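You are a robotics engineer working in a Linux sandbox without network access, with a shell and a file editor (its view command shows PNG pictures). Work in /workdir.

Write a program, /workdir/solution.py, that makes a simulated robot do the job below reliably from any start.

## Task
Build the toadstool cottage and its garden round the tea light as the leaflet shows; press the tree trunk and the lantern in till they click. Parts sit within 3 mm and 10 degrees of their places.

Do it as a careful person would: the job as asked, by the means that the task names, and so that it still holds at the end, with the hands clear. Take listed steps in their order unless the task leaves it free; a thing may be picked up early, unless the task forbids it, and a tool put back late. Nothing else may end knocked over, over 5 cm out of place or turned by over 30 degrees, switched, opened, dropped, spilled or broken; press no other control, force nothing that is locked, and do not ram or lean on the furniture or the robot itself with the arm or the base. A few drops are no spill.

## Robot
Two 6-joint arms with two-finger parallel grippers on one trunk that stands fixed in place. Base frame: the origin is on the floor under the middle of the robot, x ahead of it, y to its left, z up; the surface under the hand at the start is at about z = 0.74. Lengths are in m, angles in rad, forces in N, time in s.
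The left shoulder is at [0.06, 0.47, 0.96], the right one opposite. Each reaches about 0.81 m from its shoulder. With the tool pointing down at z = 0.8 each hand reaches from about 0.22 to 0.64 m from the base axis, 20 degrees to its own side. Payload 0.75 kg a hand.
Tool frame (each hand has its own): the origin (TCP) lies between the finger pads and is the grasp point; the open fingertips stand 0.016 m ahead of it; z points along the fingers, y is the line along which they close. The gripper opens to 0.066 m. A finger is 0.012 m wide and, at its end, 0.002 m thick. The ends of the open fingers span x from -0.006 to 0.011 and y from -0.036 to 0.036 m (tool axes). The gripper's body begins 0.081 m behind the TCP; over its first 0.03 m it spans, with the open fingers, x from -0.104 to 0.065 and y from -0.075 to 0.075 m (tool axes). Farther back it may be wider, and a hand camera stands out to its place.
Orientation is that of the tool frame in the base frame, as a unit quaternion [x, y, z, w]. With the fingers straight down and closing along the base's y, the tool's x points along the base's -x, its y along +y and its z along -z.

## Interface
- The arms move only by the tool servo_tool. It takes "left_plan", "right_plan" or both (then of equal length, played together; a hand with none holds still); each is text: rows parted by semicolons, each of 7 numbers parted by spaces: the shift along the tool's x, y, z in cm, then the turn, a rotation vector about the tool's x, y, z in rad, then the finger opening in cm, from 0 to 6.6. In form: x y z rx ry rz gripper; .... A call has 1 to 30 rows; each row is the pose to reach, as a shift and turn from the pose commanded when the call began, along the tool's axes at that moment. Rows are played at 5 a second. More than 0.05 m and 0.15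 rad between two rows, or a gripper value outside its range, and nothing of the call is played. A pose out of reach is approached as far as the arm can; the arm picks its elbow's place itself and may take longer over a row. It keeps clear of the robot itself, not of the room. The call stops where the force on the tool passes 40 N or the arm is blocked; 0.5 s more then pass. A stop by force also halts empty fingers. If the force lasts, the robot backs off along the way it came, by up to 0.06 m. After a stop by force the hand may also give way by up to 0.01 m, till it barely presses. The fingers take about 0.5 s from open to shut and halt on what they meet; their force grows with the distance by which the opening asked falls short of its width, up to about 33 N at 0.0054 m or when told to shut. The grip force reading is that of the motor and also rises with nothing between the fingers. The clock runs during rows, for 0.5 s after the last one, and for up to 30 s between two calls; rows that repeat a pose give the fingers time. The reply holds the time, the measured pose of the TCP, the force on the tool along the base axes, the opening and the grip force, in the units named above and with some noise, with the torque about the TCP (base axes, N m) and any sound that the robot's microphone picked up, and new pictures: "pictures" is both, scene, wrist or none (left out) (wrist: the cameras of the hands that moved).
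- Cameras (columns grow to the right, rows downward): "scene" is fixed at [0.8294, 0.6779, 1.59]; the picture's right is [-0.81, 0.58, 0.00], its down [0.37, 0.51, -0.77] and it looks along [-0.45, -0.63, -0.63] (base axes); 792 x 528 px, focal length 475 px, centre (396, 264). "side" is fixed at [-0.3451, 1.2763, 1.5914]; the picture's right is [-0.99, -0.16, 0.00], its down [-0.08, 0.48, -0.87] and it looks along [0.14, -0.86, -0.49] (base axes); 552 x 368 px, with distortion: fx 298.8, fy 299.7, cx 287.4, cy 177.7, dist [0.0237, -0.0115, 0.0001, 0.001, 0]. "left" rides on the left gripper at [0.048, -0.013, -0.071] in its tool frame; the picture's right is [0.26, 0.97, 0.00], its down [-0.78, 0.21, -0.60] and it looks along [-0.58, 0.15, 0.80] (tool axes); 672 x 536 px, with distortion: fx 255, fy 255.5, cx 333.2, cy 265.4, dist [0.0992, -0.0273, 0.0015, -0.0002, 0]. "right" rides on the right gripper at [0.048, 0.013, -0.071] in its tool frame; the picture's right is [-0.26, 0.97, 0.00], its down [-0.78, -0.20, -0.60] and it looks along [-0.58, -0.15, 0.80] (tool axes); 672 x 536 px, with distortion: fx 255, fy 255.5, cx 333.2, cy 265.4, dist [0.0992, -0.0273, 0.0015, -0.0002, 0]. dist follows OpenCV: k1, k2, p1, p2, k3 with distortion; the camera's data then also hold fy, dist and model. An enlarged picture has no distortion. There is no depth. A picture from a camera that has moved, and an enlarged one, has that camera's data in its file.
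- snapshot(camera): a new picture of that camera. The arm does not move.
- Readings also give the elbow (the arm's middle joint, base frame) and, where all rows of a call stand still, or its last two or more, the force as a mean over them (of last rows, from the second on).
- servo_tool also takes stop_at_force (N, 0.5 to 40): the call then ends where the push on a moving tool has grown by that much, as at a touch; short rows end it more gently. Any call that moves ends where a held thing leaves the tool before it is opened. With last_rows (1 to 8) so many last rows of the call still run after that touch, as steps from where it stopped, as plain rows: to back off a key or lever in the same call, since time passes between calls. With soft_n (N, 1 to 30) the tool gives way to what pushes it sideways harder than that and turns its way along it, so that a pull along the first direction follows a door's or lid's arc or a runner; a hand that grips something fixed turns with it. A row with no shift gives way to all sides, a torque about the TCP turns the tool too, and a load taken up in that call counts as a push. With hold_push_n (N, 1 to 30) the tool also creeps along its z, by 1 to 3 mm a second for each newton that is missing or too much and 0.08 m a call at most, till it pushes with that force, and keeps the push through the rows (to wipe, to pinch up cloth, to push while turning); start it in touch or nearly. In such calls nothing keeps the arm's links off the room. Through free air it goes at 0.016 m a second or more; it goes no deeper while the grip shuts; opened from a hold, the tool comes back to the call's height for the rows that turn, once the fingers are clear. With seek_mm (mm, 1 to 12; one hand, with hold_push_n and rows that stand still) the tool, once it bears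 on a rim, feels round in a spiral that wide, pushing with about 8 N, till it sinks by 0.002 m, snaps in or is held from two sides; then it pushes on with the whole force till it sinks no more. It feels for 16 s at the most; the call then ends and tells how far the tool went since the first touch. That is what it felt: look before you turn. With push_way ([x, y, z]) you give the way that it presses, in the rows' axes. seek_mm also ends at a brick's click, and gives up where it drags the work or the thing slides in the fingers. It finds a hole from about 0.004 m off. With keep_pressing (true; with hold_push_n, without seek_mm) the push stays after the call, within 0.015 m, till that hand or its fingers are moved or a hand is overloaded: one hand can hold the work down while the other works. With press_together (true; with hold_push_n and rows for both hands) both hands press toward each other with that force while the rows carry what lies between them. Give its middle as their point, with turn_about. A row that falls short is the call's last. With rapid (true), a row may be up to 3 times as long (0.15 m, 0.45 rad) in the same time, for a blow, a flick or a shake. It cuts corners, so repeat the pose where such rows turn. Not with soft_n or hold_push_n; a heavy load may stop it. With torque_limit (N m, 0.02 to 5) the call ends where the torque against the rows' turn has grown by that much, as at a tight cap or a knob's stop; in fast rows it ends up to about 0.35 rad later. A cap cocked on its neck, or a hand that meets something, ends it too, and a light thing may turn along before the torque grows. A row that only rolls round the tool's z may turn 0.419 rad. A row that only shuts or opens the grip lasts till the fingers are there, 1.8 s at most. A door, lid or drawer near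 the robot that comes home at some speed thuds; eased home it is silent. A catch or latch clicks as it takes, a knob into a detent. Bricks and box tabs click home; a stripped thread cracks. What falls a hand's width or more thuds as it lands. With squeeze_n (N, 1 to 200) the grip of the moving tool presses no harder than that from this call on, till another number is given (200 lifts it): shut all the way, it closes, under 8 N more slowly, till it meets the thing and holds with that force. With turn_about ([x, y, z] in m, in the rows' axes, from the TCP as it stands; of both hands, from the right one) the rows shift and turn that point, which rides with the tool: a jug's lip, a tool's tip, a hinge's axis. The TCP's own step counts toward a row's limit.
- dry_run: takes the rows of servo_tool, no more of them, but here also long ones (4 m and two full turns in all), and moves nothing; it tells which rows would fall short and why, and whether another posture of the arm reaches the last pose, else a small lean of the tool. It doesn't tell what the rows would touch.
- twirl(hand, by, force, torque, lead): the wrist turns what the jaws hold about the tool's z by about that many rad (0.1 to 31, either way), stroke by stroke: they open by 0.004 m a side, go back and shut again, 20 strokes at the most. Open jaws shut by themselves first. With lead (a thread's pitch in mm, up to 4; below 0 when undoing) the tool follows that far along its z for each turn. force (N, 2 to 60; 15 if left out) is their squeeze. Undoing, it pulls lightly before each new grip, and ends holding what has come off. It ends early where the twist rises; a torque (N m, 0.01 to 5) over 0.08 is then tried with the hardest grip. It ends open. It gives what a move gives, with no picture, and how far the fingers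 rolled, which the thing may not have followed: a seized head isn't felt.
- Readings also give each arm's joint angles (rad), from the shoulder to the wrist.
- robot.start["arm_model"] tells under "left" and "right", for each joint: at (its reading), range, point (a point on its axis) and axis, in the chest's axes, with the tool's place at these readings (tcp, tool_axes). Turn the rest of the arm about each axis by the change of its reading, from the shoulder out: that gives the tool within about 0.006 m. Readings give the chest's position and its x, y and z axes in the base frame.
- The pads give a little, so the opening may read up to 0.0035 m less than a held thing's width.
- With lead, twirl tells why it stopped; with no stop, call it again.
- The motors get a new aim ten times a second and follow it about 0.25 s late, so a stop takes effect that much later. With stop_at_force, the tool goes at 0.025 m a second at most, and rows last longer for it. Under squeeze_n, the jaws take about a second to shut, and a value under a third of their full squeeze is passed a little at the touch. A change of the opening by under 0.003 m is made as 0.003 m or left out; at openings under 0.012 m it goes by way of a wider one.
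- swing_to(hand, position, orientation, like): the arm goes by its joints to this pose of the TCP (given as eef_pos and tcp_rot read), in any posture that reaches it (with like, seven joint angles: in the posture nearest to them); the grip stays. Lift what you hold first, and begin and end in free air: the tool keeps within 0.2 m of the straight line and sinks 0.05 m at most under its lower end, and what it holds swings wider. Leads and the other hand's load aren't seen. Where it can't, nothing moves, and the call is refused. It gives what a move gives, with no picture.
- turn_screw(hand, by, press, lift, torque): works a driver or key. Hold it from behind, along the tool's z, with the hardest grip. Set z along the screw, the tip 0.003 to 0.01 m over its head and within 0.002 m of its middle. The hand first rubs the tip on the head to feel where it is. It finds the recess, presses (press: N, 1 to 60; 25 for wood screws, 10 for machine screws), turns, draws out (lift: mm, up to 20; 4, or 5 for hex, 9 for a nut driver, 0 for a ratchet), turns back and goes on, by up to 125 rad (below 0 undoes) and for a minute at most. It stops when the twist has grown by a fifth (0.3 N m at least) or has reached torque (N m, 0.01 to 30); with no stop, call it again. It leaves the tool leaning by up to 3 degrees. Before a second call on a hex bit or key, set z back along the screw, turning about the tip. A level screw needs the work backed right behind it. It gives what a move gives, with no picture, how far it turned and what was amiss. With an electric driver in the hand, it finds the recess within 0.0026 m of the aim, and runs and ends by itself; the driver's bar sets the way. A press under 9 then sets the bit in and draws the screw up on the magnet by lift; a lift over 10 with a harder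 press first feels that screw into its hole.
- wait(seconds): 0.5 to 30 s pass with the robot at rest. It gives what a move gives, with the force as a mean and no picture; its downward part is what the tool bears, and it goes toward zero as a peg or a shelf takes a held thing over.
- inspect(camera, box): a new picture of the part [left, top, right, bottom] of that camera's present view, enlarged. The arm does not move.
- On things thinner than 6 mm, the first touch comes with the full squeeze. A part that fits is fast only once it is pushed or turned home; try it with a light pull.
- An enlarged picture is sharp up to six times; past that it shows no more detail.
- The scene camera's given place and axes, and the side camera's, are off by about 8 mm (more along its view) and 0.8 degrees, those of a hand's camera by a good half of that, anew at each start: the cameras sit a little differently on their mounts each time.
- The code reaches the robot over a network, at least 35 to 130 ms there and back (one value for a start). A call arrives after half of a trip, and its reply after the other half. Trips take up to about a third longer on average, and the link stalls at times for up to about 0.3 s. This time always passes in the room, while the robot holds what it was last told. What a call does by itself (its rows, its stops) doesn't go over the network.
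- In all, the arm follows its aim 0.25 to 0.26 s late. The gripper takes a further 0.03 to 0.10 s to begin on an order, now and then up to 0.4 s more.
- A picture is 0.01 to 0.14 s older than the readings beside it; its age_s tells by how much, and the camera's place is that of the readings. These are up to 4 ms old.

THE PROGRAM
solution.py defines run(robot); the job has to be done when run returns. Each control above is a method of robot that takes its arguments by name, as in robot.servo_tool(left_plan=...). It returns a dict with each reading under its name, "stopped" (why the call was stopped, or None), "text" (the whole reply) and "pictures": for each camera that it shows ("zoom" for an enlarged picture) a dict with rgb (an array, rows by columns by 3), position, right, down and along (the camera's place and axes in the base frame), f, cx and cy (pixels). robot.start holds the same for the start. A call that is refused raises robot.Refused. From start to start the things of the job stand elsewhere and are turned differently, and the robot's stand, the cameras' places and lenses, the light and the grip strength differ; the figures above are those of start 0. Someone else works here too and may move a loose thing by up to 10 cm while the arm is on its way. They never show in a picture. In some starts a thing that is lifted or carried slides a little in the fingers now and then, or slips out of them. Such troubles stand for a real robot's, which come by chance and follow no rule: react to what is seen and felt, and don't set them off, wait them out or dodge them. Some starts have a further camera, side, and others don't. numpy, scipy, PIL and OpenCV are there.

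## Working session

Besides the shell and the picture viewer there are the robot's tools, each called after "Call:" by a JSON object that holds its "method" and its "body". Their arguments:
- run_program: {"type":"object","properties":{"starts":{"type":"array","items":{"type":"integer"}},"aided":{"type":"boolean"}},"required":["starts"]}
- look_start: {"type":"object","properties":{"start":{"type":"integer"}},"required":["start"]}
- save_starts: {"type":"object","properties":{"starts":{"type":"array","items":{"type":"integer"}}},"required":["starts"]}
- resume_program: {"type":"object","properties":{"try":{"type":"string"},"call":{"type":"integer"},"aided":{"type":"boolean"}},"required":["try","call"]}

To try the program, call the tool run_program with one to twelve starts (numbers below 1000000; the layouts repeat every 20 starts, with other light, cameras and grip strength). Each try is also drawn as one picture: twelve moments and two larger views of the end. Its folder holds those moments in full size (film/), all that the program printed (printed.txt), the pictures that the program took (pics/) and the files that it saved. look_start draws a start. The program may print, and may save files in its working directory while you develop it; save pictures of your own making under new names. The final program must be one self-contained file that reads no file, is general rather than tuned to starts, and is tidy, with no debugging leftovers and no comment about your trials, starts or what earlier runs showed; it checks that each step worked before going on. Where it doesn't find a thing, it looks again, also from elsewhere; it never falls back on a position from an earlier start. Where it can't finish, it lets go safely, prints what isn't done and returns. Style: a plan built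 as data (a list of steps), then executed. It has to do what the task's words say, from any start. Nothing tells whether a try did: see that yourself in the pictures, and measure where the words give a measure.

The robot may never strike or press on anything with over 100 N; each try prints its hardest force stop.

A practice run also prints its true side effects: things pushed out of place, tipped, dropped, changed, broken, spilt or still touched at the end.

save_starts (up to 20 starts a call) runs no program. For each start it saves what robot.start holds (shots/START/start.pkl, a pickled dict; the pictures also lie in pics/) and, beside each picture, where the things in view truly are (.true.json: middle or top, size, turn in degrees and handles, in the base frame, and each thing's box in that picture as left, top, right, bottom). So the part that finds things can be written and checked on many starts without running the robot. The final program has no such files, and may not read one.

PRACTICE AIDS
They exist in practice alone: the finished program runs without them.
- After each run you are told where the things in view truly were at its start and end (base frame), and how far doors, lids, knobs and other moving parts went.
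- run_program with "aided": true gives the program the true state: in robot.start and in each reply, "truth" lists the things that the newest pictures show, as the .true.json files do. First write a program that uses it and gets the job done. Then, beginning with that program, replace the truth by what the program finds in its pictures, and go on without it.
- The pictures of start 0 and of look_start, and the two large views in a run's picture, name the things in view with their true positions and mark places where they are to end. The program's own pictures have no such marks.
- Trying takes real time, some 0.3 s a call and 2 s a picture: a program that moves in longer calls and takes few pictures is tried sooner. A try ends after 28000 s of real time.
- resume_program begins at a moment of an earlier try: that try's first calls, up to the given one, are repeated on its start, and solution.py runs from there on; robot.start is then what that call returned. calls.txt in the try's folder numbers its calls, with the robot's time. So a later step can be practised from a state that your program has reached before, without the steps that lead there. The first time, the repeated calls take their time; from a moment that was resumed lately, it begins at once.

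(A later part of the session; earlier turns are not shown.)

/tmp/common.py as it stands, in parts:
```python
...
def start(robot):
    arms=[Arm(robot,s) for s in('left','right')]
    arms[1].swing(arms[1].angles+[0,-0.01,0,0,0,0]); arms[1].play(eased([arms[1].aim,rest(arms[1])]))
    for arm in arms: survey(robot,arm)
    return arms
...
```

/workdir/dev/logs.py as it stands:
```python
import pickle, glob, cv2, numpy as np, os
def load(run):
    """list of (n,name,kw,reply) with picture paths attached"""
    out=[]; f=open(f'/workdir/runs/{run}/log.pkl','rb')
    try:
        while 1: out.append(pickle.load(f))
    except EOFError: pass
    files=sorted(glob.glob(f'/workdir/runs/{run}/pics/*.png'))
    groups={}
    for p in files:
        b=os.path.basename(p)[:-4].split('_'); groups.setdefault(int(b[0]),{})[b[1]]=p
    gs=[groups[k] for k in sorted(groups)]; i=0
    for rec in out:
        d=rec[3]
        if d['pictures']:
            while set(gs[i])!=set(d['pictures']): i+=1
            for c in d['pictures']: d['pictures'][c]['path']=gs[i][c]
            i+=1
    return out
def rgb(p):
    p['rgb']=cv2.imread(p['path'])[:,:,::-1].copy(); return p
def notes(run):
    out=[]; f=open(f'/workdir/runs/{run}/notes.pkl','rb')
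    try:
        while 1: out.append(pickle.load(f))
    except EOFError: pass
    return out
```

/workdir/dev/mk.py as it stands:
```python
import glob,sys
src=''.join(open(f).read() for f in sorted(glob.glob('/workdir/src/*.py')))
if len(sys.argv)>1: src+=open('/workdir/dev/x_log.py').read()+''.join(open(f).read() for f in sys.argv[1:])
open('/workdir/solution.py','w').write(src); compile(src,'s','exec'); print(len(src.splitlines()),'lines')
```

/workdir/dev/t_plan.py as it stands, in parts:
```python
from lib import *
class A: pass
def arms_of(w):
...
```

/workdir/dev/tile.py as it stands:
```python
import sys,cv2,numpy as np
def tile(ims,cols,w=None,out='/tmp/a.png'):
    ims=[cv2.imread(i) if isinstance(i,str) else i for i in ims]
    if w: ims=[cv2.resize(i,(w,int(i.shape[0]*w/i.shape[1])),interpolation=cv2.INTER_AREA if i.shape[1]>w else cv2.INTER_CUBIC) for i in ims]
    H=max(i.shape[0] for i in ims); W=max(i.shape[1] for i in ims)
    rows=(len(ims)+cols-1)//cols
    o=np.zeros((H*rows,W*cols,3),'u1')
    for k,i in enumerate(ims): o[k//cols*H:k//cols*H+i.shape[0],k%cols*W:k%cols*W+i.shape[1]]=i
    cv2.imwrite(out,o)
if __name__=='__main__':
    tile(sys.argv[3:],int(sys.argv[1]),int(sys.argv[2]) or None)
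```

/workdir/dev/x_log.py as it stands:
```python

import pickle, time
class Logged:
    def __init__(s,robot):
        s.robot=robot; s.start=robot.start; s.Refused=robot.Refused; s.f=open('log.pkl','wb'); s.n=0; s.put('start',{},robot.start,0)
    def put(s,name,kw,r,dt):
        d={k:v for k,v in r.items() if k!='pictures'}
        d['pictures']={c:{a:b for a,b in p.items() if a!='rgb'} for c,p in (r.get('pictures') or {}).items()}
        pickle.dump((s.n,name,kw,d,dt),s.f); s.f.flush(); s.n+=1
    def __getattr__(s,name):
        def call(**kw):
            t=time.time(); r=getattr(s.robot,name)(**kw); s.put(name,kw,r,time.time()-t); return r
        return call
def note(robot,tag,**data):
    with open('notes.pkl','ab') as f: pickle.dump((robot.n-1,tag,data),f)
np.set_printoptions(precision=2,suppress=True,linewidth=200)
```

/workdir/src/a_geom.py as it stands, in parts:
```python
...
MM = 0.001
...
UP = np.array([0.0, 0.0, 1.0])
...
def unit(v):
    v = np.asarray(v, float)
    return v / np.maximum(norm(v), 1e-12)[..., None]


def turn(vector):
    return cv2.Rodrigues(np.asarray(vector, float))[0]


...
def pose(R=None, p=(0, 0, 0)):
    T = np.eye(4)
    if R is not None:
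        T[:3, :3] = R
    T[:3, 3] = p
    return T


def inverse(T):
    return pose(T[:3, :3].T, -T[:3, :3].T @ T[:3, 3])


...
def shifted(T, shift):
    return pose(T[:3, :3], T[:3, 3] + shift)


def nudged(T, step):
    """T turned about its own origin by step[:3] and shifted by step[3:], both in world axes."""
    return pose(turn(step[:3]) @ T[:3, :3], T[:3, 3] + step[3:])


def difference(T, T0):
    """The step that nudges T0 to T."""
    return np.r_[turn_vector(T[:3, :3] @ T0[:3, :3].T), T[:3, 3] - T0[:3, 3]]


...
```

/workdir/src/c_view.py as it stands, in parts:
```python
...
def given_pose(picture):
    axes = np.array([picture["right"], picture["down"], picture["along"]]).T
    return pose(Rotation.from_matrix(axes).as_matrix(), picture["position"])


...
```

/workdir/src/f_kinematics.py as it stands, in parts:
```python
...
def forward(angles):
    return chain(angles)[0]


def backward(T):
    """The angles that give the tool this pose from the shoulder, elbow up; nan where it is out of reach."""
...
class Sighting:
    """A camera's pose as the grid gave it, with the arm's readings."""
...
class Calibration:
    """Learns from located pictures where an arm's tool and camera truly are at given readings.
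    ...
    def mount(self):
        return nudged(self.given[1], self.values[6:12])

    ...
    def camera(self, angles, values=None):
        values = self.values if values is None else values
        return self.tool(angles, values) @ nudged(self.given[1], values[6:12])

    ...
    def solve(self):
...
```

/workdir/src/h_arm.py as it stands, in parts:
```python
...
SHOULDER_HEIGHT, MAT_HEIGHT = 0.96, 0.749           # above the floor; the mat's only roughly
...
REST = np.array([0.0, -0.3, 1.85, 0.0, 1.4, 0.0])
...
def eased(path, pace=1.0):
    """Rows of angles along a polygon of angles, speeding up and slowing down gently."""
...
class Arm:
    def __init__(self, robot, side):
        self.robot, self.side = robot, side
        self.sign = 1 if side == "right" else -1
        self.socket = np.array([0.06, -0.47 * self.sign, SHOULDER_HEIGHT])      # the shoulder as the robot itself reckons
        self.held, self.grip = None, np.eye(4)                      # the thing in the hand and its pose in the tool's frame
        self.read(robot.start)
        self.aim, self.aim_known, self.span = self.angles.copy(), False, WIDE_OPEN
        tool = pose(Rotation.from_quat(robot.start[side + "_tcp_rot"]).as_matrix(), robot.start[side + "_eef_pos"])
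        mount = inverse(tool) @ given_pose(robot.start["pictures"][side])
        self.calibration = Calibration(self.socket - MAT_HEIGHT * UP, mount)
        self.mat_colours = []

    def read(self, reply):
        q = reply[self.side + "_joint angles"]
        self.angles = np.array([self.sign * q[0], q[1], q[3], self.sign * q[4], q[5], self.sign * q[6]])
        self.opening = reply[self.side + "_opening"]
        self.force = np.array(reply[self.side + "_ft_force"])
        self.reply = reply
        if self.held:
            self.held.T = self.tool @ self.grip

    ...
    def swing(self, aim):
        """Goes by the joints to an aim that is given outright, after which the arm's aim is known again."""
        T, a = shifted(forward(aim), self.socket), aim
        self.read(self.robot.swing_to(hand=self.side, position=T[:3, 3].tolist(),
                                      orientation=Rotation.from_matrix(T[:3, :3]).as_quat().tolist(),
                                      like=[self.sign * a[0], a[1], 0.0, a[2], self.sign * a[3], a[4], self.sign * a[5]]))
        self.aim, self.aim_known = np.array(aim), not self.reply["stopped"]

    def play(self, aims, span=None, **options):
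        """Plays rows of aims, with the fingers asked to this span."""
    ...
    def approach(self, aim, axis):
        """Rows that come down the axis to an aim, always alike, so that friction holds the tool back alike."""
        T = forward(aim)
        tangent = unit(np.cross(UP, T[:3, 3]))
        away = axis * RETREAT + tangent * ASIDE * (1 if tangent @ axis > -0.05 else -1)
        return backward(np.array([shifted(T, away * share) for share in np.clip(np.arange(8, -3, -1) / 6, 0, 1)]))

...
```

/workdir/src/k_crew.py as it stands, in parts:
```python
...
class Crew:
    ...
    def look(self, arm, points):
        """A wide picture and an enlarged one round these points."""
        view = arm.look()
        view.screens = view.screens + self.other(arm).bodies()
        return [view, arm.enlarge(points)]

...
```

Call:
{"method": "run_program", "body": {"starts": [8]}}

```text
start 8: the program ran to its end; ended at 325 s after 152 calls; force stops 0; side effects: cottage door is still touched; cottage door does not stay where it was left; picture: runs/013_start8/film.png
truly, at the start (base frame, m): electric tea light middle [0.384, -0.14, 0.764], turned 39.0 degrees; cottage wall middle [0.455, 0.165, 0.774], turned -82.0 degrees; brown door panel middle [0.379, 0.243, 0.767], turned -165.0 degrees; blue window panel middle [0.309, 0.225, 0.759], turned 67.0 degrees; blue window panel middle [0.338, 0.166, 0.759], turned 176.0 degrees; red toadstool roof middle [0.35, -0.227, 0.774], turned -101.0 degrees; white roof spot middle [0.6, 0.202, 0.75], turned 163.0 degrees; white roof spot middle [0.443, 0.331, 0.759], turned 176.0 degrees; white roof spot middle [0.578, 0.116, 0.759], turned 141.0 degrees; white roof spot middle [0.587, 0.274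, 0.75], turned -147.0 degrees; large tree tier middle [0.268, 0.089, 0.757], turned -105.0 degrees; medium tree tier middle [0.6, -0.29, 0.752], turned 152.0 degrees; small tree tier middle [0.45, 0.255, 0.761], turned -90.0 degrees; white fence middle [0.545, -0.165, 0.771], turned -90.0 degrees; white fence middle [0.545, -0.24, 0.771], turned -90.0 degrees; tree trunk middle [0.545, -0.3, 0.788], turned -90.0 degrees
truly, at the end (base frame, m): electric tea light middle [0.488, 0.024, 0.785], turned -46.0 degrees; cottage wall middle [0.487, 0.025, 0.794], turned -91.0 degrees; brown door panel middle [0.466, 0.026, 0.847], turned -90.0 degrees; blue window panel middle [0.309, 0.225, 0.759], turned 67.0 degrees; blue window panel middle [0.338, 0.166, 0.759], turned 176.0 degrees; red toadstool roof middle [0.35, -0.227, 0.774], turned -101.0 degrees; white roof spot middle [0.6, 0.202, 0.75], turned 163.0 degrees; white roof spot middle [0.443, 0.331, 0.759], turned 176.0 degrees; white roof spot middle [0.578, 0.116, 0.759], turned 141.0 degrees; white roof spot middle [0.587, 0.274, 0.75], turned -147.0 degrees; large tree tier middle [0.268, 0.089, 0.757], turned -105.0 degrees; medium tree tier middle [0.6, -0.29, 0.752], turned 152.0 degrees; small tree tier middle [0.45, 0.255, 0.761], turned -90.0 degrees; white fence middle [0.545, -0.165, 0.771], turned -90.0 degrees; white fence middle [0.545, -0.24, 0.771], turned -90.0 degrees; tree trunk middle [0.545, -0.3, 0.788], turned -90.0 degrees
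 -0.0   0.6  -0.3)mm (  0.3  -0.0  -0.5)deg doubt 0.05
[138] SEATED wall d( -0.2   0.4  -0.1)mm (  0.1   0.2  -0.7)deg
[138] ===== 2 door real 277 clock 280.8
[138] PICK door left [383.91 253.09  17.62] tilt 15 w 14.0 open 25.0 q [-0.49  0.52  1.78 -0.28  1.04  2.48]
[141]   m45 door s=0.96 n=275 d(  0.2  -0.1   0.1)mm ( -0.0  -0.3  -0.1)deg doubt 0.18
[144]   m46 door s=0.94 n=537 d( -0.0   0.0  -0.1)mm ( -0.1   0.1  -0.0)deg doubt 0.07
[145]   correct left d( -4.0  -0.3  -5.7)mm ( -0.0   0.0  -0.0)deg
[146]   correct left d(  0.6  -0.2  -0.2)mm ( -0.0   0.0  -0.0)deg
[147]   slide left [ -0.27  -0.27 -13.29] short [-0.3  -0.15  0.71] F [0.4 0.  2.7] lag [-3.65 -7.34  2.57 -5.59 -5.64  2.63]
[148]   m47 door s=0.93 n=265 d( -0.3  -0.1  -0.1)mm ( -0.1   0.6  -0.1)deg doubt 0.24
[149]   fingers left span 0.0 opening 13.3 grip 16.4
[150]   slide left [ 0.  0. 45.] short [ 5.92 -2.53 11.1 ] F [-0.1  0.6 -3.1] lag [ -1.28 -29.71 -10.24  -0.5    3.77  -2.12]
[151]   m48 door s=0.94 n=221 d(  0.7   0.5   0.3)mm (  1.9   0.3  -0.1)deg doubt 0.28
[151]   grip vs plan d( -0.1  -1.0  -1.3)mm (  2.2  -0.9  -0.3)deg pad in thing [ 0.18  0.77 30.26]
[151] PLACE door [467.11  34.89  26.21] tilt 14 drop 0 open 26.3 q [-0.76  0.89  0.98 -0.24  1.08  0.86]
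Traceback (most recent call last):
  File "solution.py", line 1942, in run
    if RESUME is None and UNTIL==99: _run(robot)
                                     ~~~~^^^^^^^
  File "solution.py", line 1844, in run
    builder.build(step)
    ~~~~~~~~~~~~~^^^^^^
  File "solution.py", line 1876, in <lambda>
    old=getattr(cls,name); setattr(cls,name,lambda s,*a,**k:f(old,s,*a,**k))
                                                            ~^^^^^^^^^^^^^^
  File "solution.py", line 1933, in _
    P('=====',k,step.part,'real %.0f'%(time.time()-DBG['t0']),'clock',max(a.reply['clock'] for a in s.arms)); old(s,step)
                                                                                                              ~~~^^^^^^^^
  File "solution.py", line 1836, in build
    return self.insert(leg.arm, step, poses)
           ~~~~~~~~~~~^^^^^^^^^^^^^^^^^^^^^^
  File "solution.py", line 1791, in insert
    self.watch(self.other(arm), thing, arm.foresee(arm.tool), swept)
    ~~~~~~~~~~^^^^^^^^^^^^^^^^^^^^^^^^^^^^^^^^^^^^^^^^^^^^^^^^^^^^^^
  File "solution.py", line 1649, in watch
    raise Mishap(f"the {arm.side} arm has no place to look from")
<run_path>.Mishap: the right arm has no place to look from
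[152] END real 314
```

```bash
cd /workdir && head -90 runs/013_start8/printed.txt | cut -c1-190
```

```text
[4]   look left unplaced
[5]   look left unplaced
[6]   look left unplaced
[7]   look left unplaced
[8]   look left unplaced
[17]   look right unplaced
[18]   look right unplaced
[19]   look right unplaced
[20]   look right unplaced
[21]   look right unplaced
[28] ===== 0 tea light real 70 clock 86.2
[28] PICK tea light right [ 388.93 -130.05   15.49] tilt 30 w 30.0 open 41.0 q [ 0.59  0.74  1.53  0.55  1.09 -2.03]
[30]   m1 tea light s=0.80 n=291 d(  0.3  -0.0  -0.2)mm ( -0.2  -0.3   0.3)deg doubt 0.20
[33]   m2 tea light s=0.80 n=573 d( -0.2   0.0   0.2)mm ( -0.0  -0.0  -1.8)deg doubt 0.11
[34]   correct right d( -0.7  -0.1  -3.3)mm (  0.1   0.4  -1.9)deg
[35]   correct right d( -0.5  -0.4  -0.7)mm ( -0.0   0.0   0.0)deg
[36]   correct right d( -0.1   0.5   0.2)mm ( -0.0   0.0   0.0)deg
[37]   correct right d(  1.0  -0.2   0.8)mm (  0.0  -0.0   0.0)deg
[38]   correct right d(  0.6   0.9  -0.1)mm (  0.0  -0.0   0.0)deg
[39]   correct right d(  1.4   0.6   0.8)mm (  0.0  -0.0   0.0)deg
[40]   slide right [  1.43   0.6  -27.64] short [-0.53  0.02 -0.82] F [-2.3 -2.6  2. ] lag [ -1.75  -4.31 -14.52   6.06  -1.08  -3.07]
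[41]   m3 tea light s=0.76 n=274 d( -0.5   0.5  -0.4)mm ( -0.2  -0.0  -0.4)deg doubt 0.21
[42]   fingers right span 0.0 opening 28.2 grip 18.6
[43]   slide right [ 0.  0. 45.] short [ 2.32  0.9  11.43] F [ 1.6  1.  -2.9] lag [ -2.49 -35.56  -5.26   2.83   0.59   2.47]
[44]   m4 tea light s=0.78 n=252 d(  0.4   1.4   0.2)mm (  0.5   0.1   1.9)deg doubt 0.24
[44]   grip vs plan  pad in thing [ 1.51 -2.19 13.37]
[44] PLACE tea light [491.89  34.15  22.11] tilt 30 drop 0 open 41.2 q [ 0.87  0.93  1.05 -0.04  0.66  0.11]
[48]   m5 base s=0.74 n=408 d(  0.0  -0.1  -0.1)mm (  0.2  -0.1  -0.1)deg doubt 0.09
[48]   m6 tea light s=0.37 n=415 d( -1.8  -1.0  -1.8)mm ( -1.2   0.6  -9.7)deg doubt 0.21
[49]   correct right d(  2.0  -0.4  -4.9)mm (  1.4  -0.4   0.0)deg
[52]   m7 base s=0.79 n=394 d(  0.1   0.1   0.1)mm (  0.1  -0.2  -0.0)deg doubt 0.08
[52]   m8 tea light s=0.55 n=415 d(  0.5   0.2   2.4)mm (  1.5  -0.4  -0.5)deg doubt 0.17
[53]   correct right d( -0.9   0.3  -1.8)mm ( -1.5  -0.1  -0.0)deg
[56]   m9 base s=0.80 n=396 d(  0.0  -0.0   0.0)mm ( -0.0   0.1   0.0)deg doubt 0.09
[56]   m10 tea light s=0.54 n=437 d(  0.0   0.0   0.0)mm (  0.1  -0.1  -1.1)deg doubt 0.17
[57]   correct right d(  0.5   0.2  -0.4)mm ( -0.0   0.0   0.0)deg
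[60]   m11 base s=0.80 n=399 d(  0.0   0.0  -0.0)mm (  0.0   0.0   0.0)deg doubt 0.08
[60]   m12 tea light s=0.55 n=444 d(  0.0  -0.0   0.0)mm ( -0.1   0.1   0.1)deg doubt 0.16
[61]   correct right d(  0.7  -1.0   0.6)mm ( -0.0   0.0   0.0)deg
[64]   m13 base s=0.80 n=401 d( -0.0  -0.0  -0.0)mm ( -0.0   0.0   0.0)deg doubt 0.08
[64]   m14 tea light s=0.56 n=443 d(  0.0  -0.0  -0.0)mm ( -0.1   0.0  -0.1)deg doubt 0.17
[65]   correct right d( -0.2   0.5   1.0)mm (  0.0   0.0   0.0)deg
[68]   m15 base s=0.81 n=402 d( -0.0   0.0  -0.0)mm ( -0.0   0.0   0.0)deg doubt 0.08
[68]   m16 tea light s=0.58 n=449 d( -0.0  -0.0   0.1)mm ( -0.0   0.1   0.2)deg doubt 0.16
[69]   correct right d(  0.3   1.1   0.9)mm (  0.0  -0.0   0.0)deg
[72]   m17 base s=0.80 n=398 d(  0.0   0.0   0.0)mm (  0.0  -0.1  -0.0)deg doubt 0.08
[72]   m18 tea light s=0.52 n=432 d(  0.0   0.0  -0.1)mm (  0.0  -0.1   0.0)deg doubt 0.17
[73]   correct right d( -0.3  -1.3  -2.6)mm ( -0.0   0.0   0.0)deg
[76]   m19 base s=0.79 n=397 d( -0.0  -0.0   0.0)mm (  0.0  -0.0  -0.0)deg doubt 0.09
[76]   m20 tea light s=0.56 n=441 d( -0.0   0.0   0.1)mm (  0.2  -0.0   0.2)deg doubt 0.16
[77]   slide right [-0.   -0.01 -7.68] short [0.26 1.19 1.57] F [-0.6 -1.   1.5] lag [-2.64 -8.04 -5.31  1.98 -4.82  0.19]
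[80]   m21 tea light s=0.78 n=290 d(  0.1  -0.0  -0.1)mm ( -0.2  -0.1  -0.1)deg doubt 0.16
[81]   slide right [-0. -0. -2.] short [-0.69 -0.83 -2.36] F [0.1 0.6 2.4] lag [-2.6  -4.54 -6.06  1.67 -1.57  0.6 ]
[84]   m22 tea light s=0.78 n=290 d(  0.0  -0.0   0.0)mm ( -0.2   0.0  -1.1)deg doubt 0.15
[85]   fingers right span 41.2 opening 41.2 grip 0.0
[86]   slide right [ 0.01  0.08 40.  ] short [ 3.59  5.84 23.85] F [ 0.   0.4 -2.4] lag [ -1.44 -40.18 -16.64  -0.28  -2.5    1.43]
[89]   m23 base s=0.75 n=458 d( -0.1  -0.2  -0.1)mm ( -0.1   0.2   0.0)deg doubt 0.08
[89]   m24 tea light s=0.72 n=337 d( -0.3  -0.5  -0.5)mm ( -0.9   1.0   0.5)deg doubt 0.16
[89] SEATED tea light d(  0.5  -0.6  -2.0)mm ( -0.9   0.4  -0.0)deg
[89] ===== 1 wall real 181 clock 197.8
[89] PICK wall left [459.98 174.83  25.05] tilt 22 w 56.2 open 66.0 q [-0.76  0.63  1.69  0.46  0.64 -1.31]
[92]   m25 wall s=0.92 n=749 d( -0.0  -0.1  -0.1)mm ( -0.1   0.0   0.0)deg doubt 0.09
[94]   m26 wall s=0.93 n=1624 d(  0.2   0.2   0.2)mm (  0.1  -0.1  -0.1)deg doubt 0.04
[95]   correct left d( -0.6   1.5  -5.4)mm (  0.0  -0.0  -0.0)deg
[96]   correct left d( -1.0   0.0   0.6)mm (  0.0  -0.0  -0.0)deg
[97]   slide left [  0.1   -0.45 -46.38] short [ 0.98 -0.27  0.84] F [0.7 0.7 1.4] lag [-1.63 -5.38 -1.9   9.16 -5.18 -5.02]
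[98]   m27 wall s=0.91 n=955 d(  0.1   0.2  -0.1)mm (  0.1  -0.0   0.1)deg doubt 0.06
[99]   fingers left span 0.0 opening 55.2 grip 19.1
[100]   slide left [ 0.  0. 45.] short [ 3.7  -5.09 15.6 ] F [ 1.5  0.  -4.4] lag [ -3.34 -33.   -13.42   3.72   8.05  -1.83]
[101]   m28 wall s=0.90 n=968 d(  0.3  -0.1   0.7)mm ( -0.1  -0.1   0.1)deg doubt 0.06
[101]   grip vs plan d( -1.8   0.3  -1.0)mm ( -0.7  -0.5  -0.1)deg pad in thing [-1.22 -0.15 12.39]
[101] PLACE wall [491.92  33.89  19.99] tilt 22 drop 0 open 66.0 q [-0.88  0.95  0.96  0.28  0.99 -1.05]
[105]   m29 base s=0.73 n=547 d(  0.0   0.2   0.1)mm ( -0.0  -0.1   0.0)deg doubt 0.08
[105]   m30 wall s=0.72 n=1258 d( -0.2  -0.1   0.1)mm ( -0.1   0.1  -0.2)deg doubt 0.06
[106]   correct left d( -0.3   1.0  -5.3)mm (  0.0  -0.0   0.0)deg
[109]   m31 base s=0.90 n=552 d( -0.0  -0.0  -0.0)mm (  0.0   0.0   0.0)deg doubt 0.06
[109]   m32 wall s=0.84 n=1299 d(  0.2   0.1  -0.1)mm (  0.1  -0.2   0.1)deg doubt 0.05
[110]   correct left d( -0.2  -0.7   0.7)mm (  0.0  -0.0   0.0)deg
[113]   m33 base s=0.91 n=552 d(  0.0  -0.0  -0.0)mm ( -0.0  -0.0  -0.0)deg doubt 0.06
[113]   m34 wall s=0.84 n=1300 d( -0.0  -0.0  -0.0)mm ( -0.0   0.0   0.0)deg doubt 0.05
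[114]   correct left d( -0.5  -0.5   0.6)mm (  0.0  -0.0   0.0)deg
[117]   m35 base s=0.91 n=549 d( -0.0   0.0  -0.0)mm ( -0.0   0.0   0.0)deg doubt 0.06
[117]   m36 wall s=0.85 n=1308 d(  0.0   0.0  -0.0)mm (  0.0  -0.0   0.0)deg doubt 0.05
[118]   correct left d(  0.9  -0.6   1.4)mm (  0.0  -0.0   0.0)deg
[121]   m37 base s=0.91 n=549 d(  0.0  -0.0   0.0)mm ( -0.0  -0.0  -0.0)deg doubt 0.06
[121]   m38 wall s=0.85 n=1282 d( -0.1  -0.0   0.0)mm ( -0.0   0.1   0.0)deg doubt 0.05
[122]   correct left d( -1.0   0.7  -2.6)mm (  0.0  -0.0   0.0)deg
[125]   m39 base s=0.91 n=551 d( -0.0   0.0  -0.0)mm (  0.0  -0.0   0.0)deg doubt 0.06
[125]   m40 wall s=0.84 n=1308 d(  0.1   0.0  -0.0)mm (  0.0  -0.1  -0.0)deg doubt 0.05
[126]   slide left [ 0.    0.   -7.43] short [ 0.49 -0.56  0.47] F [ 0.8 -0.2  1.6] lag [-2.45 -8.41 -4.86  3.63 -2.96 -2.81]
```

```bash
cd /workdir && cat > dev/aims.py <<'E'
from lib import *
def track(run):
    """per servo call: side, aims of all rows (n,6), readings"""
    L=logs.load(run); aim={}; out=[]
    for n,name,kw,r,dt in L:
        def q(s):
            g=1 if s=='right' else -1; v=r[s+'_joint angles']; return np.array([g*v[0],v[1],v[3],g*v[4],v[5],g*v[6]])
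        if name=='swing_to':
            s=kw['hand']; g=1 if s=='right' else -1; aim[s]=pose(Rotation.from_quat(kw['orientation']).as_matrix(),np.array(kw['position'])-[0.06,-0.47*g,0.96])
        if name=='servo_tool':
            for s in('left','right'):
                if s+'_plan' in kw and s in aim:
                    rows=np.array([[float(x) for x in t.split()] for t in kw[s+'_plan'].split(';')])
                    Ts=np.array([aim[s]@pose(turn(w[3:6]),w[:3]/100) for w in rows]); aim[s]=Ts[-1]
                    out.append((n,s,backward(Ts),q(s),r,kw))
    return out
if __name__=='__main__':
    a,b=map(int,sys.argv[2:4]); last={}
    for n,s,A,q,r,kw in track(sys.argv[1]):
        if a<=n<=b and s in last:
            k=max(0,len(A)-9)
            print(n,s[0],len(A),'daim',(A[-1]-last[s][0])*1e3,'dq',(q-last[s][1])*1e3,'lag',(A[-1]-q)*1e3,'final',np.round((A[-1]-A[k])*1e3))
        last[s]=A[-1],q
E
dev/py - <<'E'
import sys; sys.argv=['x','013_start8','33','130']
import numpy as np
src=open('/workdir/dev/aims.py').read().replace("from lib import *","from lib import *\nnp.set_printoptions(precision=1,formatter={'float':lambda x:'%5.1f'%x if abs(x)<99 else '  ...'})")
exec(src)
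E
```

```text
34 r 11 daim [ -2.7  -0.8  17.8  16.5 -22.4  13.3] dq [ -2.0  -1.0  15.0  17.0 -23.0  16.0] lag [ -3.1  -4.8  -2.9   5.3  -0.9  -3.5] final [-12.0  46.0   2.0   8.0 -35.0 -36.0]
35 r 11 daim [ -0.1  -0.5   3.7   0.8  -2.7  -1.9] dq [ -2.0   0.0   6.0   0.0  -2.0  -4.0] lag [ -1.3  -5.3  -5.2   6.1  -1.6  -1.5] final [-12.0  46.0   1.0   8.0 -35.0 -36.0]
36 r 11 daim [  1.0   0.1  -1.1  -0.0   0.5   1.4] dq [  4.0   1.0   0.0   0.0   0.0   4.0] lag [ -4.2  -6.2  -6.4   6.1  -1.1  -4.1] final [-12.0  46.0   2.0   8.0 -35.0 -36.0]
37 r 11 daim [ -1.6   0.3  -3.8  -1.3   3.7   0.7] dq [ -4.0  -1.0  -2.0  -1.0   4.0   0.0] lag [ -1.9  -4.9  -8.2   5.8  -1.5  -3.3] final [-12.0  46.0   2.0   8.0 -36.0 -36.0]
38 r 11 daim [  0.9   2.9  -5.2  -0.3   1.6   2.0] dq [  2.0   1.0  -2.0   0.0   3.0   3.0] lag [ -3.0  -2.9 -11.4   5.5  -2.9  -4.3] final [-12.0  45.0   2.0   8.0 -35.0 -36.0]
39 r 11 daim [ -0.6   2.5  -8.3  -1.6   5.3   2.8] dq [ -2.0   6.0  -5.0   0.0   4.0   0.0] lag [ -1.6  -6.5 -14.7   3.9  -1.6  -1.5] final [-12.0  45.0   2.0   8.0 -35.0 -36.0]
40 r 9 daim [ -0.2  61.1  -6.8  14.2 -46.5 -31.6] dq [  0.0  59.0  -7.0  12.0 -47.0 -30.0] lag [ -1.7  -4.3 -14.5   6.1  -1.1  -3.1] final [ -0.0  53.0  -6.0  12.0 -40.0 -27.0]
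42 r 3 daim [  0.0   0.0   0.0   0.0   0.0   0.0] dq [  0.0   4.0  -5.0   2.0   0.0   0.0] lag [ -1.7  -8.3  -9.5   4.1  -1.1  -3.1] final [  0.0   0.0   0.0   0.0   0.0   0.0]
43 r 14 daim [ -0.7 -90.3  -6.7 -24.2  83.7  54.5] dq [  0.0 -63.0 -11.0 -23.0  82.0  49.0] lag [ -2.5 -35.6  -5.3   2.8   0.6   2.5] final [ -0.0 -44.0  -6.0 -12.0  43.0  27.0]
45 r 27 daim [  ...   ...   ...   ...   ...   ...] dq [  ...   ...   ...   ...   ...   ...] lag [ -3.1  -5.6  -5.4   7.4  -4.0  -2.1] final [-11.0  33.0  14.0   6.0 -47.0 -12.0]
46 l 22 daim [  ...   ...   ...   ...   ...   ...] dq [  ...   ...   ...   ...   ...   ...] lag [ -0.3  -6.4  -8.3 -13.6  -1.3  12.4] final [-11.0  39.0   5.0 -19.0 -20.0  42.0]
49 r 11 daim [ -6.9  -2.1  30.7  20.7 -51.6 -17.6] dq [-10.0  -1.0  28.0  29.0 -50.0 -24.0] lag [ -0.0  -6.7  -2.7  -0.9  -5.6   4.3] final [-11.0  35.0  11.0   8.0 -46.0 -15.0]
53 r 11 daim [  8.2  13.1 -26.9 -33.5  32.8  25.2] dq [ 10.0  10.0 -23.0 -42.0  33.0  38.0] lag [ -1.9  -3.7  -6.6   7.6  -5.8  -8.5] final [-11.0  34.0  12.0   5.0 -46.0 -12.0]
57 r 11 daim [ -0.4   2.4  -3.3   0.4   1.0  -0.8] dq [  2.0   5.0  -5.0   4.0  -2.0  -7.0] lag [ -4.3  -6.3  -5.0   4.1  -2.9  -2.3] final [-11.0  34.0  12.0   5.0 -46.0 -12.0]
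61 r 11 daim [ -2.1  -2.4   2.8   1.7  -0.4  -3.1] dq [ -3.0  -1.0   4.0   2.0   0.0  -3.0] lag [ -3.4  -7.7  -6.2   3.7  -3.3  -2.4] final [-11.0  34.0  12.0   5.0 -46.0 -12.0]
65 r 11 daim [  0.9  -0.8  -2.0  -0.5   2.9   1.1] dq [  0.0   0.0   0.0   0.0   4.0   0.0] lag [ -2.5  -8.5  -8.2   3.2  -4.4  -1.3] final [-11.0  34.0  12.0   5.0 -46.0 -12.0]
69 r 11 daim [  0.8   2.6  -8.5  -0.2   6.0   0.6] dq [  1.0  -2.0  -9.0   0.0   5.0   1.0] lag [ -2.7  -3.9  -7.8   3.0  -3.5  -1.7] final [-11.0  33.0  13.0   5.0 -46.0 -12.0]
73 r 11 daim [ -1.0  -0.2   9.8   0.1  -9.7  -0.7] dq [  0.0   3.0   5.0   0.0  -9.0  -1.0] lag [ -3.8  -7.1  -2.9   3.2  -4.1  -1.4] final [-11.0  34.0  12.0   5.0 -46.0 -12.0]
77 r 6 daim [  0.1  13.1   1.6  -1.2 -14.7   1.6] dq [ -1.0  14.0   4.0   0.0 -14.0   0.0] lag [ -2.6  -8.0  -5.3   2.0  -4.8   0.2] final [  0.0  10.0   1.0  -1.0 -11.0   1.0]
81 r 3 daim [  0.0   3.5   0.3  -0.3  -3.7   0.4] dq [  0.0   0.0   1.0   0.0  -7.0   0.0] lag [ -2.6  -4.5  -6.0   1.6  -1.6   0.6] final [  0.0   0.0   0.0   0.0   0.0   0.0]
85 r 3 daim [  0.0   0.0   0.0   0.0   0.0   0.0] dq [  0.0   5.0  -1.0   5.0   7.0  -6.0] lag [ -2.6  -9.5  -5.0  -3.4  -8.6   6.6] final [  0.0   0.0   0.0   0.0   0.0   0.0]
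86 r 12 daim [ -0.8 -64.6 -15.6   6.1  80.1  -8.2] dq [ -2.0 -34.0  -4.0   3.0  74.0  -3.0] lag [ -1.4 -40.2 -16.6  -0.3  -2.5   1.4] final [ -1.0 -37.0 -12.0   4.0  49.0  -5.0]
90 r 30 daim [  ...   ...   ...  51.3   ...   ...] dq [  ...   ...   ...  46.0   ...   ...] lag [ -3.0 -15.0   0.0   5.0  -5.0  -2.0] final [-23.0  -5.0  78.0   5.0 -73.0 -23.0]
91 l 16 daim [-35.7 -84.5 -83.2   ...  80.8   ...] dq [-33.0 -76.0 -92.0   ...  86.0 -94.0] lag [ -3.0 -14.9   0.5  -6.4  -6.5   3.9] final [-11.0  30.0  21.0 -10.0 -46.0  25.0]
93 l 28 daim [  ...   ...   ...   ...   ...   ...] dq [  ...   ...   ...   ...   ...   ...] lag [ -1.0  -2.8  -2.5   8.1  -3.7  -3.0] final [-13.0  42.0  14.0  25.0 -48.0 -45.0]
95 l 11 daim [  1.7   6.4  10.4   6.8 -16.1  -7.7] dq [  4.0  11.0   7.0   7.0 -16.0  -7.0] lag [ -3.2  -7.3   0.9   7.9  -3.8  -3.7] final [-13.0  43.0  12.0  26.0 -47.0 -46.0]
96 l 11 daim [ -1.5  -3.0   3.1   0.4   0.4  -1.7] dq [ -2.0  -6.0   5.0   0.0   0.0   0.0] lag [ -2.7  -4.4  -0.9   8.3  -3.5  -5.4] final [-14.0  43.0  13.0  26.0 -47.0 -46.0]
97 l 14 daim [  1.1  97.0  13.0  56.9   ... -71.6] dq [  0.0  98.0  14.0  56.0 -99.0 -72.0] lag [ -1.6  -5.4  -1.9   9.2  -5.2  -5.0] final [  1.0  50.0   4.0  30.0 -49.0 -37.0]
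99 l 3 daim [  0.0   0.0   0.0   0.0   0.0   0.0] dq [ -2.0   2.0   0.0   6.0  -2.0  -2.0] lag [  0.4  -7.4  -1.9   3.2  -3.2  -3.0] final [  0.0   0.0   0.0   0.0   0.0   0.0]
100 l 14 daim [ -1.7 -93.6 -13.5 -55.4  98.2  69.2] dq [  2.0 -68.0  -2.0 -56.0  87.0  68.0] lag [ -3.3 -33.0 -13.4   3.7   8.1  -1.8] final [ -1.0 -45.0 -10.0 -26.0  51.0  33.0]
102 l 18 daim [  ...   ...   ...   ...   ...   ...] dq [  ...   ...   ...   ...   ...   ...] lag [ -0.8 -11.6   7.0   7.3 -12.2  -1.6] final [-11.0  29.0  20.0  10.0 -45.0 -26.0]
103 r 29 daim [  ...   ...   ...   ...   ...   ...] dq [  ...   ...   ...   ...   ...   ...] lag [ -1.4  -2.6  -8.3   8.5   0.1   3.2] final [-11.0  24.0  31.0  13.0 -28.0 -51.0]
106 l 11 daim [  0.8   2.4  13.8   2.3 -15.8  -4.2] dq [  2.0   2.0  21.0   5.0 -21.0  -3.0] lag [ -2.0 -11.2  -0.2   4.6  -7.0  -2.7] final [-11.0  30.0  18.0  10.0 -44.0 -26.0]
110 l 11 daim [ -1.1   0.9  -4.2  -0.2   3.4  -0.2] dq [  0.0   0.0  -2.0   0.0   0.0   0.0] lag [ -3.1 -10.3  -2.4   4.4  -3.6  -2.9] final [-11.0  30.0  18.0  10.0 -44.0 -26.0]
114 l 11 daim [ -1.3  -0.6  -0.9   0.1   1.8  -0.9] dq [ -2.0   0.0   3.0   0.0   2.0   0.0] lag [ -2.4 -10.8  -6.3   4.5  -3.8  -3.8] final [-11.0  30.0  19.0  10.0 -44.0 -26.0]
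118 l 11 daim [  0.4   2.9 -10.6  -1.3   7.3   2.9] dq [  2.0   0.0 -14.0  -1.0   7.0   2.0] lag [ -3.9  -7.9  -2.9   4.2  -3.5  -3.0] final [-11.0  29.0  19.0  10.0 -44.0 -26.0]
122 l 11 daim [ -0.6  -2.0  12.8   1.9 -10.3  -4.0] dq [ -2.0   2.0   6.0   1.0  -5.0  -2.0] lag [ -2.6 -11.9   3.9   5.1  -8.8  -5.0] final [-11.0  30.0  18.0  10.0 -44.0 -26.0]
126 l 6 daim [  0.1  10.5   5.3   2.6 -15.2  -4.8] dq [  0.0   7.0  14.0   4.0 -21.0  -7.0] lag [ -2.5  -8.4  -4.9   3.6  -3.0  -2.8] final [  0.0   8.0   4.0   2.0 -11.0  -4.0]
130 l 10 daim [  0.3  24.4   8.0   5.6 -31.2 -10.2] dq [  0.0  22.0   7.0   7.0 -26.0 -12.0] lag [ -2.2  -6.0  -3.8   2.2  -8.2  -1.0] final [  0.0  18.0   6.0   4.0 -23.0  -8.0]
```

```bash
cd /workdir && dev/py - <<'E'
from lib import *
L=logs.load('013_start8')
for n,name,kw,r,dt in L:
    if 46<=n<=88 and 'left_joint angles' in r: print(n,name,r['clock'],r['left_joint angles'],r['left_eef_pos'],r['left_ft_force'])
print()
for n,name,kw,r,dt in L:
    if 41<=n<=48: print(n,name,r.get('clock'),'%.1f'%dt,[ (c,p['position'],p.get('age_s')) for c,p in r['pictures'].items()])
E
ls runs
```

```text
46 servo_tool 159.3 [0.25, 0.949, 0.0, 1.232, 1.304, 1.246, -0.511] [0.5461, 0.1579, 0.8367] [-4.9, 1.0, 1.8]
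49 servo_tool 163.9 [0.25, 0.951, 0.0, 1.229, 1.304, 1.246, -0.511] [0.5465, 0.1578, 0.8367] [-3.7, 1.7, 2.5]
53 servo_tool 167.8 [0.25, 0.951, 0.0, 1.229, 1.306, 1.244, -0.511] [0.5467, 0.1577, 0.8364] [-0.2, 0.4, 0.9]
57 servo_tool 171.8 [0.25, 0.953, 0.0, 1.229, 1.306, 1.244, -0.511] [0.547, 0.1576, 0.8361] [-0.9, 0.7, 1.1]
61 servo_tool 175.6 [0.25, 0.953, 0.0, 1.229, 1.306, 1.244, -0.511] [0.547, 0.1575, 0.8359] [-1.0, 1.2, 1.2]
65 servo_tool 179.6 [0.25, 0.955, 0.0, 1.227, 1.306, 1.244, -0.513] [0.547, 0.1574, 0.8356] [-0.3, 0.4, 1.0]
69 servo_tool 183.4 [0.25, 0.955, 0.0, 1.227, 1.306, 1.243, -0.513] [0.5468, 0.1573, 0.8352] [-2.0, 0.4, 0.4]
73 servo_tool 187.3 [0.25, 0.955, 0.0, 1.227, 1.306, 1.243, -0.513] [0.5468, 0.1572, 0.835] [-0.1, 0.2, 0.5]
77 servo_tool 190.3 [0.25, 0.955, 0.0, 1.227, 1.306, 1.243, -0.513] [0.5468, 0.1572, 0.8348] [-0.5, 0.4, 0.7]
81 servo_tool 192.4 [0.25, 0.955, 0.0, 1.227, 1.306, 1.243, -0.513] [0.5468, 0.1572, 0.8347] [-0.3, 1.5, 0.3]
85 servo_tool 194.8 [0.25, 0.955, 0.0, 1.227, 1.307, 1.243, -0.513] [0.5467, 0.1573, 0.8347] [-0.6, -0.1, 0.9]
86 servo_tool 197.8 [0.25, 0.956, 0.0, 1.227, 1.307, 1.243, -0.513] [0.5467, 0.1573, 0.8346] [-0.1, -0.7, 0.0]

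41 inspect None 0.7 [('zoom', array([ 0.43, -0.21,  0.81]), 0.051)]
42 servo_tool 140.8 2.2 []
43 servo_tool 144.2 3.8 [('right', array([ 0.43, -0.21,  0.85]), 0.052)]
44 inspect None 0.8 [('zoom', array([ 0.43, -0.21,  0.85]), 0.038)]
45 servo_tool 150.7 5.2 [('right', array([ 0.42, -0.02,  0.85]), 0.043)]
46 servo_tool 159.3 6.5 [('left', array([0.51, 0.22, 0.88]), 0.023)]
47 inspect None 0.7 [('zoom', array([0.51, 0.22, 0.88]), 0.052)]
48 inspect None 0.8 [('zoom', array([ 0.42, -0.02,  0.85]), 0.035)]
002_start1
003_start0
004_start0
005_start0
005_start1
005_start2
006_start0
007_start0
008_start0
008_start7
009_start0
010_start0
011_start0
012_start1
012_start12
012_start15
012_start2
012_start4
012_start5
012_start6
012_start8
013_start8
```

```bash
cd /workdir && dev/py - <<'E'
from lib import *
np.set_printoptions(precision=2,suppress=True)
L=logs.load('013_start8'); st=L[0][3]
def tool(r,s): return pose(Rotation.from_quat(r[s+'_tcp_rot']).as_matrix(),r[s+'_eef_pos'])
def q(r,s):
    g=1 if s=='right' else -1; v=r[s+'_joint angles']; return np.array([g*v[0],v[1],v[3],g*v[4],v[5],g*v[6]])
sock={'left':np.array([.06,.47,.96]),'right':np.array([.06,-.47,.96])}
print(repr(L[46][3]['pictures']['left']['position']),L[46][3]['pictures']['left']['right'].tolist(),L[46][3]['left_tcp_rot'],L[46][3]['left_eef_pos'])
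for s in sock:
    D=[];M=[]
    for n,name,kw,r,dt in L:
        if s+'_joint angles' in r:
            D.append(backward(shifted(tool(r,s),-sock[s]))-q(r,s))
            if s in r['pictures']: M.append(inverse(tool(r,s))@given_pose(r['pictures'][s]))
    D=np.array(D)*1e3; print(s,D.mean(0),D.std(0),np.abs(D).max(0)); d=np.array([difference(m,M[0]) for m in M])*1e3; print(' mount',d.mean(0),d.std(0))
for n,name,kw,r,dt in L:
    if 46<=n<=70:
        if 'left' in r['pictures'] or kw.get('camera')=='left': p=list(r['pictures'].values())[0]; print(n,name,np.array(p['position'])*1e3,np.array(p['along'])*1e3)
E
```

```text
array([0.51, 0.22, 0.88]) [-0.2378, 0.4029, -0.8838] [0.037, 0.832, -0.552, -0.041] [0.5461, 0.1579, 0.8367]
left [ 0.05 -0.23 -0.02  0.17 -0.26 -0.88] [0.59 0.8  1.25 1.14 1.43 1.19] [1.7  1.91 4.09 3.55 4.93 3.85]
 mount [ 0.73  0.36 -0.45  0.15  0.1   0.01] [1.05 0.93 0.75 0.44 0.35 0.19]
right [-0.13 -0.33  0.21 -0.03 -0.69  0.41] [0.73 0.85 1.13 1.34 1.35 1.34] [2.07 2.25 3.67 4.43 3.31 4.6 ]
 mount [-0.48  0.98  0.42 -0.23  0.32  0.05] [0.81 0.96 0.73 0.36 0.39 0.24]
46 servo_tool [506.5 222.9 876.6] [ 486.  -738.4 -467.4]
47 inspect [506.5 222.9 876.6] [ 486.1 -738.4 -467.4]
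50 snapshot [506.9 222.6 876.5] [ 487.2 -738.2 -466.5]
51 inspect [507.  222.6 876.5] [ 487.3 -738.2 -466.4]
54 snapshot [507.  222.6 876.4] [ 488.1 -738.1 -465.7]
55 inspect [507.  222.6 876.3] [ 488.1 -738.1 -465.7]
58 snapshot [507.  222.5 876.1] [ 488.3 -737.9 -465.8]
59 inspect [507.  222.5 876. ] [ 488.3 -737.9 -465.9]
62 snapshot [507.2 222.3 875.8] [ 488.1 -737.9 -466.1]
63 inspect [507.2 222.3 875.8] [ 488.1 -737.9 -466.1]
66 snapshot [507.2 222.2 875.6] [ 488.1 -737.8 -466.3]
67 inspect [507.2 222.2 875.5] [ 488.1 -737.7 -466.3]
70 snapshot [507.2 222.1 875.4] [ 488.1 -737.7 -466.4]
```

```bash
cd /workdir && cat > /tmp/f.py <<'E'
from lib import *
L=logs.load('013_start8'); st=L[0][3]
for p in st['pictures'].values(): logs.rgb(p)
def tool(r,s): return pose(Rotation.from_quat(r[s+'_tcp_rot']).as_matrix(),r[s+'_eef_pos'])
class R: start=st
arms={s:Arm(R,s) for s in('left','right')}; data={s:[] for s in arms}
for n,name,kw,r,dt in L[1:]:
    for s,a in arms.items():
        if s in r['pictures'] and name=='servo_tool':
            p=logs.rgb(r['pictures'][s]); a.read(r); v=a.look()
            if v.sighting: data[s].append((v.sighting,tool(r,s),given_pose(p),n))
pickle.dump({s:[(x.__dict__,T,C,n) for x,T,C,n in d] for s,d in data.items()},open('/tmp/sight.pkl','wb'))
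E
dev/py /tmp/f.py; cat > /tmp/g.py <<'E'
from lib import *
import lib
D=pickle.load(open('/tmp/sight.pkl','rb')); sock={'left':np.array([.06,.47,.96]),'right':np.array([.06,-.47,.96])}
for s,d in D.items():
    d=[x for x in d if x[0]['placed']]
    Ms=[inverse(T)@C for _,T,C,n in d]; M=nudged(Ms[0],np.mean([difference(m,Ms[0]) for m in Ms],0)); print(M[:3,3]*1e3)
    print(np.array([difference(m,M) for m in Ms])[[0,3,6,9,12,15,16,17,18,19]]*1e3)
    for mode in 'joint','eef','cam':
        c=Calibration(sock[s]-MAT_HEIGHT*UP,M)
        c.samples=[Sighting(x['angles'] if mode=='joint' else backward(shifted(T if mode=='eef' else C@inverse(M),-sock[s])),x['T'],x['information'],True) for x,T,C,n in d]
        for _ in range(5): c.solve()
        E=np.array([difference(x.T,c.camera(x.angles)) for x in c.samples])*1e3
        print(s,mode,len(E),'rms',np.sqrt((E**2).mean(0)),'successive',np.median(np.abs(np.diff(E[14:],axis=0)),0),c.mount[:3,3]*1e3)
E
dev/py /tmp/g.py
```

```text
[ 47.88 -12.69 -70.45]
[[-1.09  0.59  1.09 -0.43 -0.46 -0.1 ]
 [ 0.11  0.65 -0.1  -0.51 -0.52  0.13]
 [-2.66 -1.41 -0.47  0.14  0.07  0.2 ]
 [-0.63 -0.54 -0.52  0.45  0.61 -0.03]
 [-0.65  3.15 -0.31 -0.48  0.48 -0.19]
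 [ 1.39 -0.11 -1.24 -0.2  -0.25  0.02]
 [ 1.64 -0.3  -1.09 -0.42 -0.09  0.09]
 [-0.12  0.57  0.21 -0.31 -0.17  0.06]
 [-0.25  0.99 -0.09 -0.31 -0.31 -0.1 ]
 [ 0.7   0.14 -0.28 -0.4  -0.2  -0.  ]]
left joint 35 rms [0.94 0.98 0.86 0.2  0.32 0.35] successive [0.5  0.8  0.95 0.29 0.37 0.35] [ 54.91 -21.2  -75.8 ]
left eef 35 rms [1.02 0.99 0.87 0.15 0.22 0.18] successive [1.14 0.71 1.37 0.15 0.1  0.09] [ 54.91 -21.25 -75.99]
left cam 35 rms [0.65 0.67 0.4  0.11 0.22 0.18] successive [0.25 0.17 0.19 0.1  0.11 0.07] [ 54.83 -21.17 -75.23]
[ 48.46  12.92 -70.59]
[[-1.09 -0.11  0.09 -0.01 -0.47  0.04]
 [ 0.7  -1.65 -0.07 -0.12 -0.91  0.34]
 [-0.15  1.92  0.89 -0.02  0.09  0.04]
 [-1.47  0.58 -0.52 -0.52  0.47  0.33]
 [ 0.79 -0.58 -0.05  0.05 -0.3  -0.06]
 [-0.86 -0.19 -0.58 -0.2   0.15  0.32]
 [-1.06  0.45  0.05 -0.07  0.22  0.2 ]
 [-0.06  0.92  0.31 -0.35  0.03  0.28]
 [-0.06  0.84 -0.7  -0.37  0.27  0.22]
 [-1.29  0.87 -0.49 -0.22  0.54  0.17]]
right joint 34 rms [0.81 0.87 0.77 0.25 0.3  0.31] successive [0.96 1.15 0.62 0.27 0.28 0.29] [ 54.71  14.45 -78.57]
right eef 34 rms [0.89 0.88 0.69 0.14 0.21 0.17] successive [0.34 0.81 0.55 0.08 0.14 0.07] [ 54.58  14.4  -78.59]
right cam 34 rms [0.45 0.38 0.34 0.14 0.15 0.11] successive [0.26 0.22 0.13 0.1  0.17 0.06] [ 55.1   14.68 -78.11]
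```

```bash
cd /workdir && python - <<'E'
p='/workdir/src/h_arm.py'; s=open(p).read()
old=s[s.index('''        q = reply[self.side + "_joint angles"]'''):s.index('''        self.opening = reply[self.side + "_opening"]''')]
s=s.replace(old,'''        turned = Rotation.from_quat(reply[self.side + "_tcp_rot"]).as_matrix()
        self.angles = backward(pose(turned, reply[self.side + "_eef_pos"] - self.socket))
''')
s=s.replace('''        tool = pose(Rotation.from_quat(robot.start[side + "_tcp_rot"]).as_matrix(), robot.start[side + "_eef_pos"])
        mount = inverse(tool) @ given_pose(robot.start["pictures"][side])
''','''        mount = inverse(shifted(forward(self.angles), self.socket)) @ given_pose(robot.start["pictures"][side])
''')
open(p,'w').write(s)
E
cat > /tmp/exp.py <<'E'
def run(robot):
    robot=Logged(robot); arms=[Arm(robot,s) for s in('left','right')]; rng=np.random.default_rng(0)
    for arm in arms: arm.swing(REST)
    Q={'right':[np.array([0.87,0.80,1.05,-0.04,0.79,0.11]),np.array([0.59,0.55,1.53,0.55,1.2,-2.03])],'left':[np.array([-0.88,0.80,0.96,0.28,1.1,-1.05])]}
    for arm in arms:
        for k,q in enumerate(Q[arm.side]):
            arm.play([*eased([arm.aim,q]),q,q]); T=forward(q)
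            down=backward(shifted(T,-UP*0.01))-q; sg=np.where(down>=0,1,-1); sg[0]=1
            W=np.array([12,40,30,25,25,15])*1e-3
            for pat in 'cart','joint','jointslow','dither','cartbig':
                for i in range(8):
                    a=backward(shifted(T,rng.normal(size=3)*0.7*MM))
                    if pat=='cart': rows=arm.approach(a,UP)
                    elif pat=='joint': rows=a-np.outer(np.clip(np.arange(8,-3,-1)/6,0,1),sg*W)
                    elif pat=='jointslow': rows=a-np.outer([1,1,1,.6,.35,.22,.14,.09,.05,.025,.01,0,0,0],sg*W)
                    elif pat=='dither': rows=a-np.outer([.8,.8,-.6,-.6,.45,.45,-.35,-.35,.25,.25,-.15,-.15,0,0,0],sg*W)
                    else:
                        rad=unit(T[:3,3]*(1,1,0)); away=UP*0.028+np.cross(UP,rad)*0.008+rad*0.012*sg[2]
                        rows=backward(np.array([shifted(forward(a),away*s) for s in [1,1,1,.6,.35,.22,.14,.09,.05,.025,.01,0,0,0]]))
                    arm.play(rows); note(robot,pat,side=arm.side,k=k,aim=arm.aim,q=arm.angles,sg=sg)
            for i in range(16):
                a=backward(shifted(forward(arm.aim),-UP*0.001)); arm.play([a,a]); note(robot,'down',side=arm.side,k=k,aim=arm.aim,q=arm.angles,sg=sg)
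            for i in range(16):
                T=forward(arm.aim); a=backward(shifted(T,np.cross(UP,unit(T[:3,3]*(1,1,0)))*-0.0003)); arm.play([a,a]); note(robot,'side',side=arm.side,k=k,aim=arm.aim,q=arm.angles,sg=sg)
        arm.play(eased([arm.aim,REST]))
E
dev/py dev/mk.py /tmp/exp.py
```

```text
1884 lines
```

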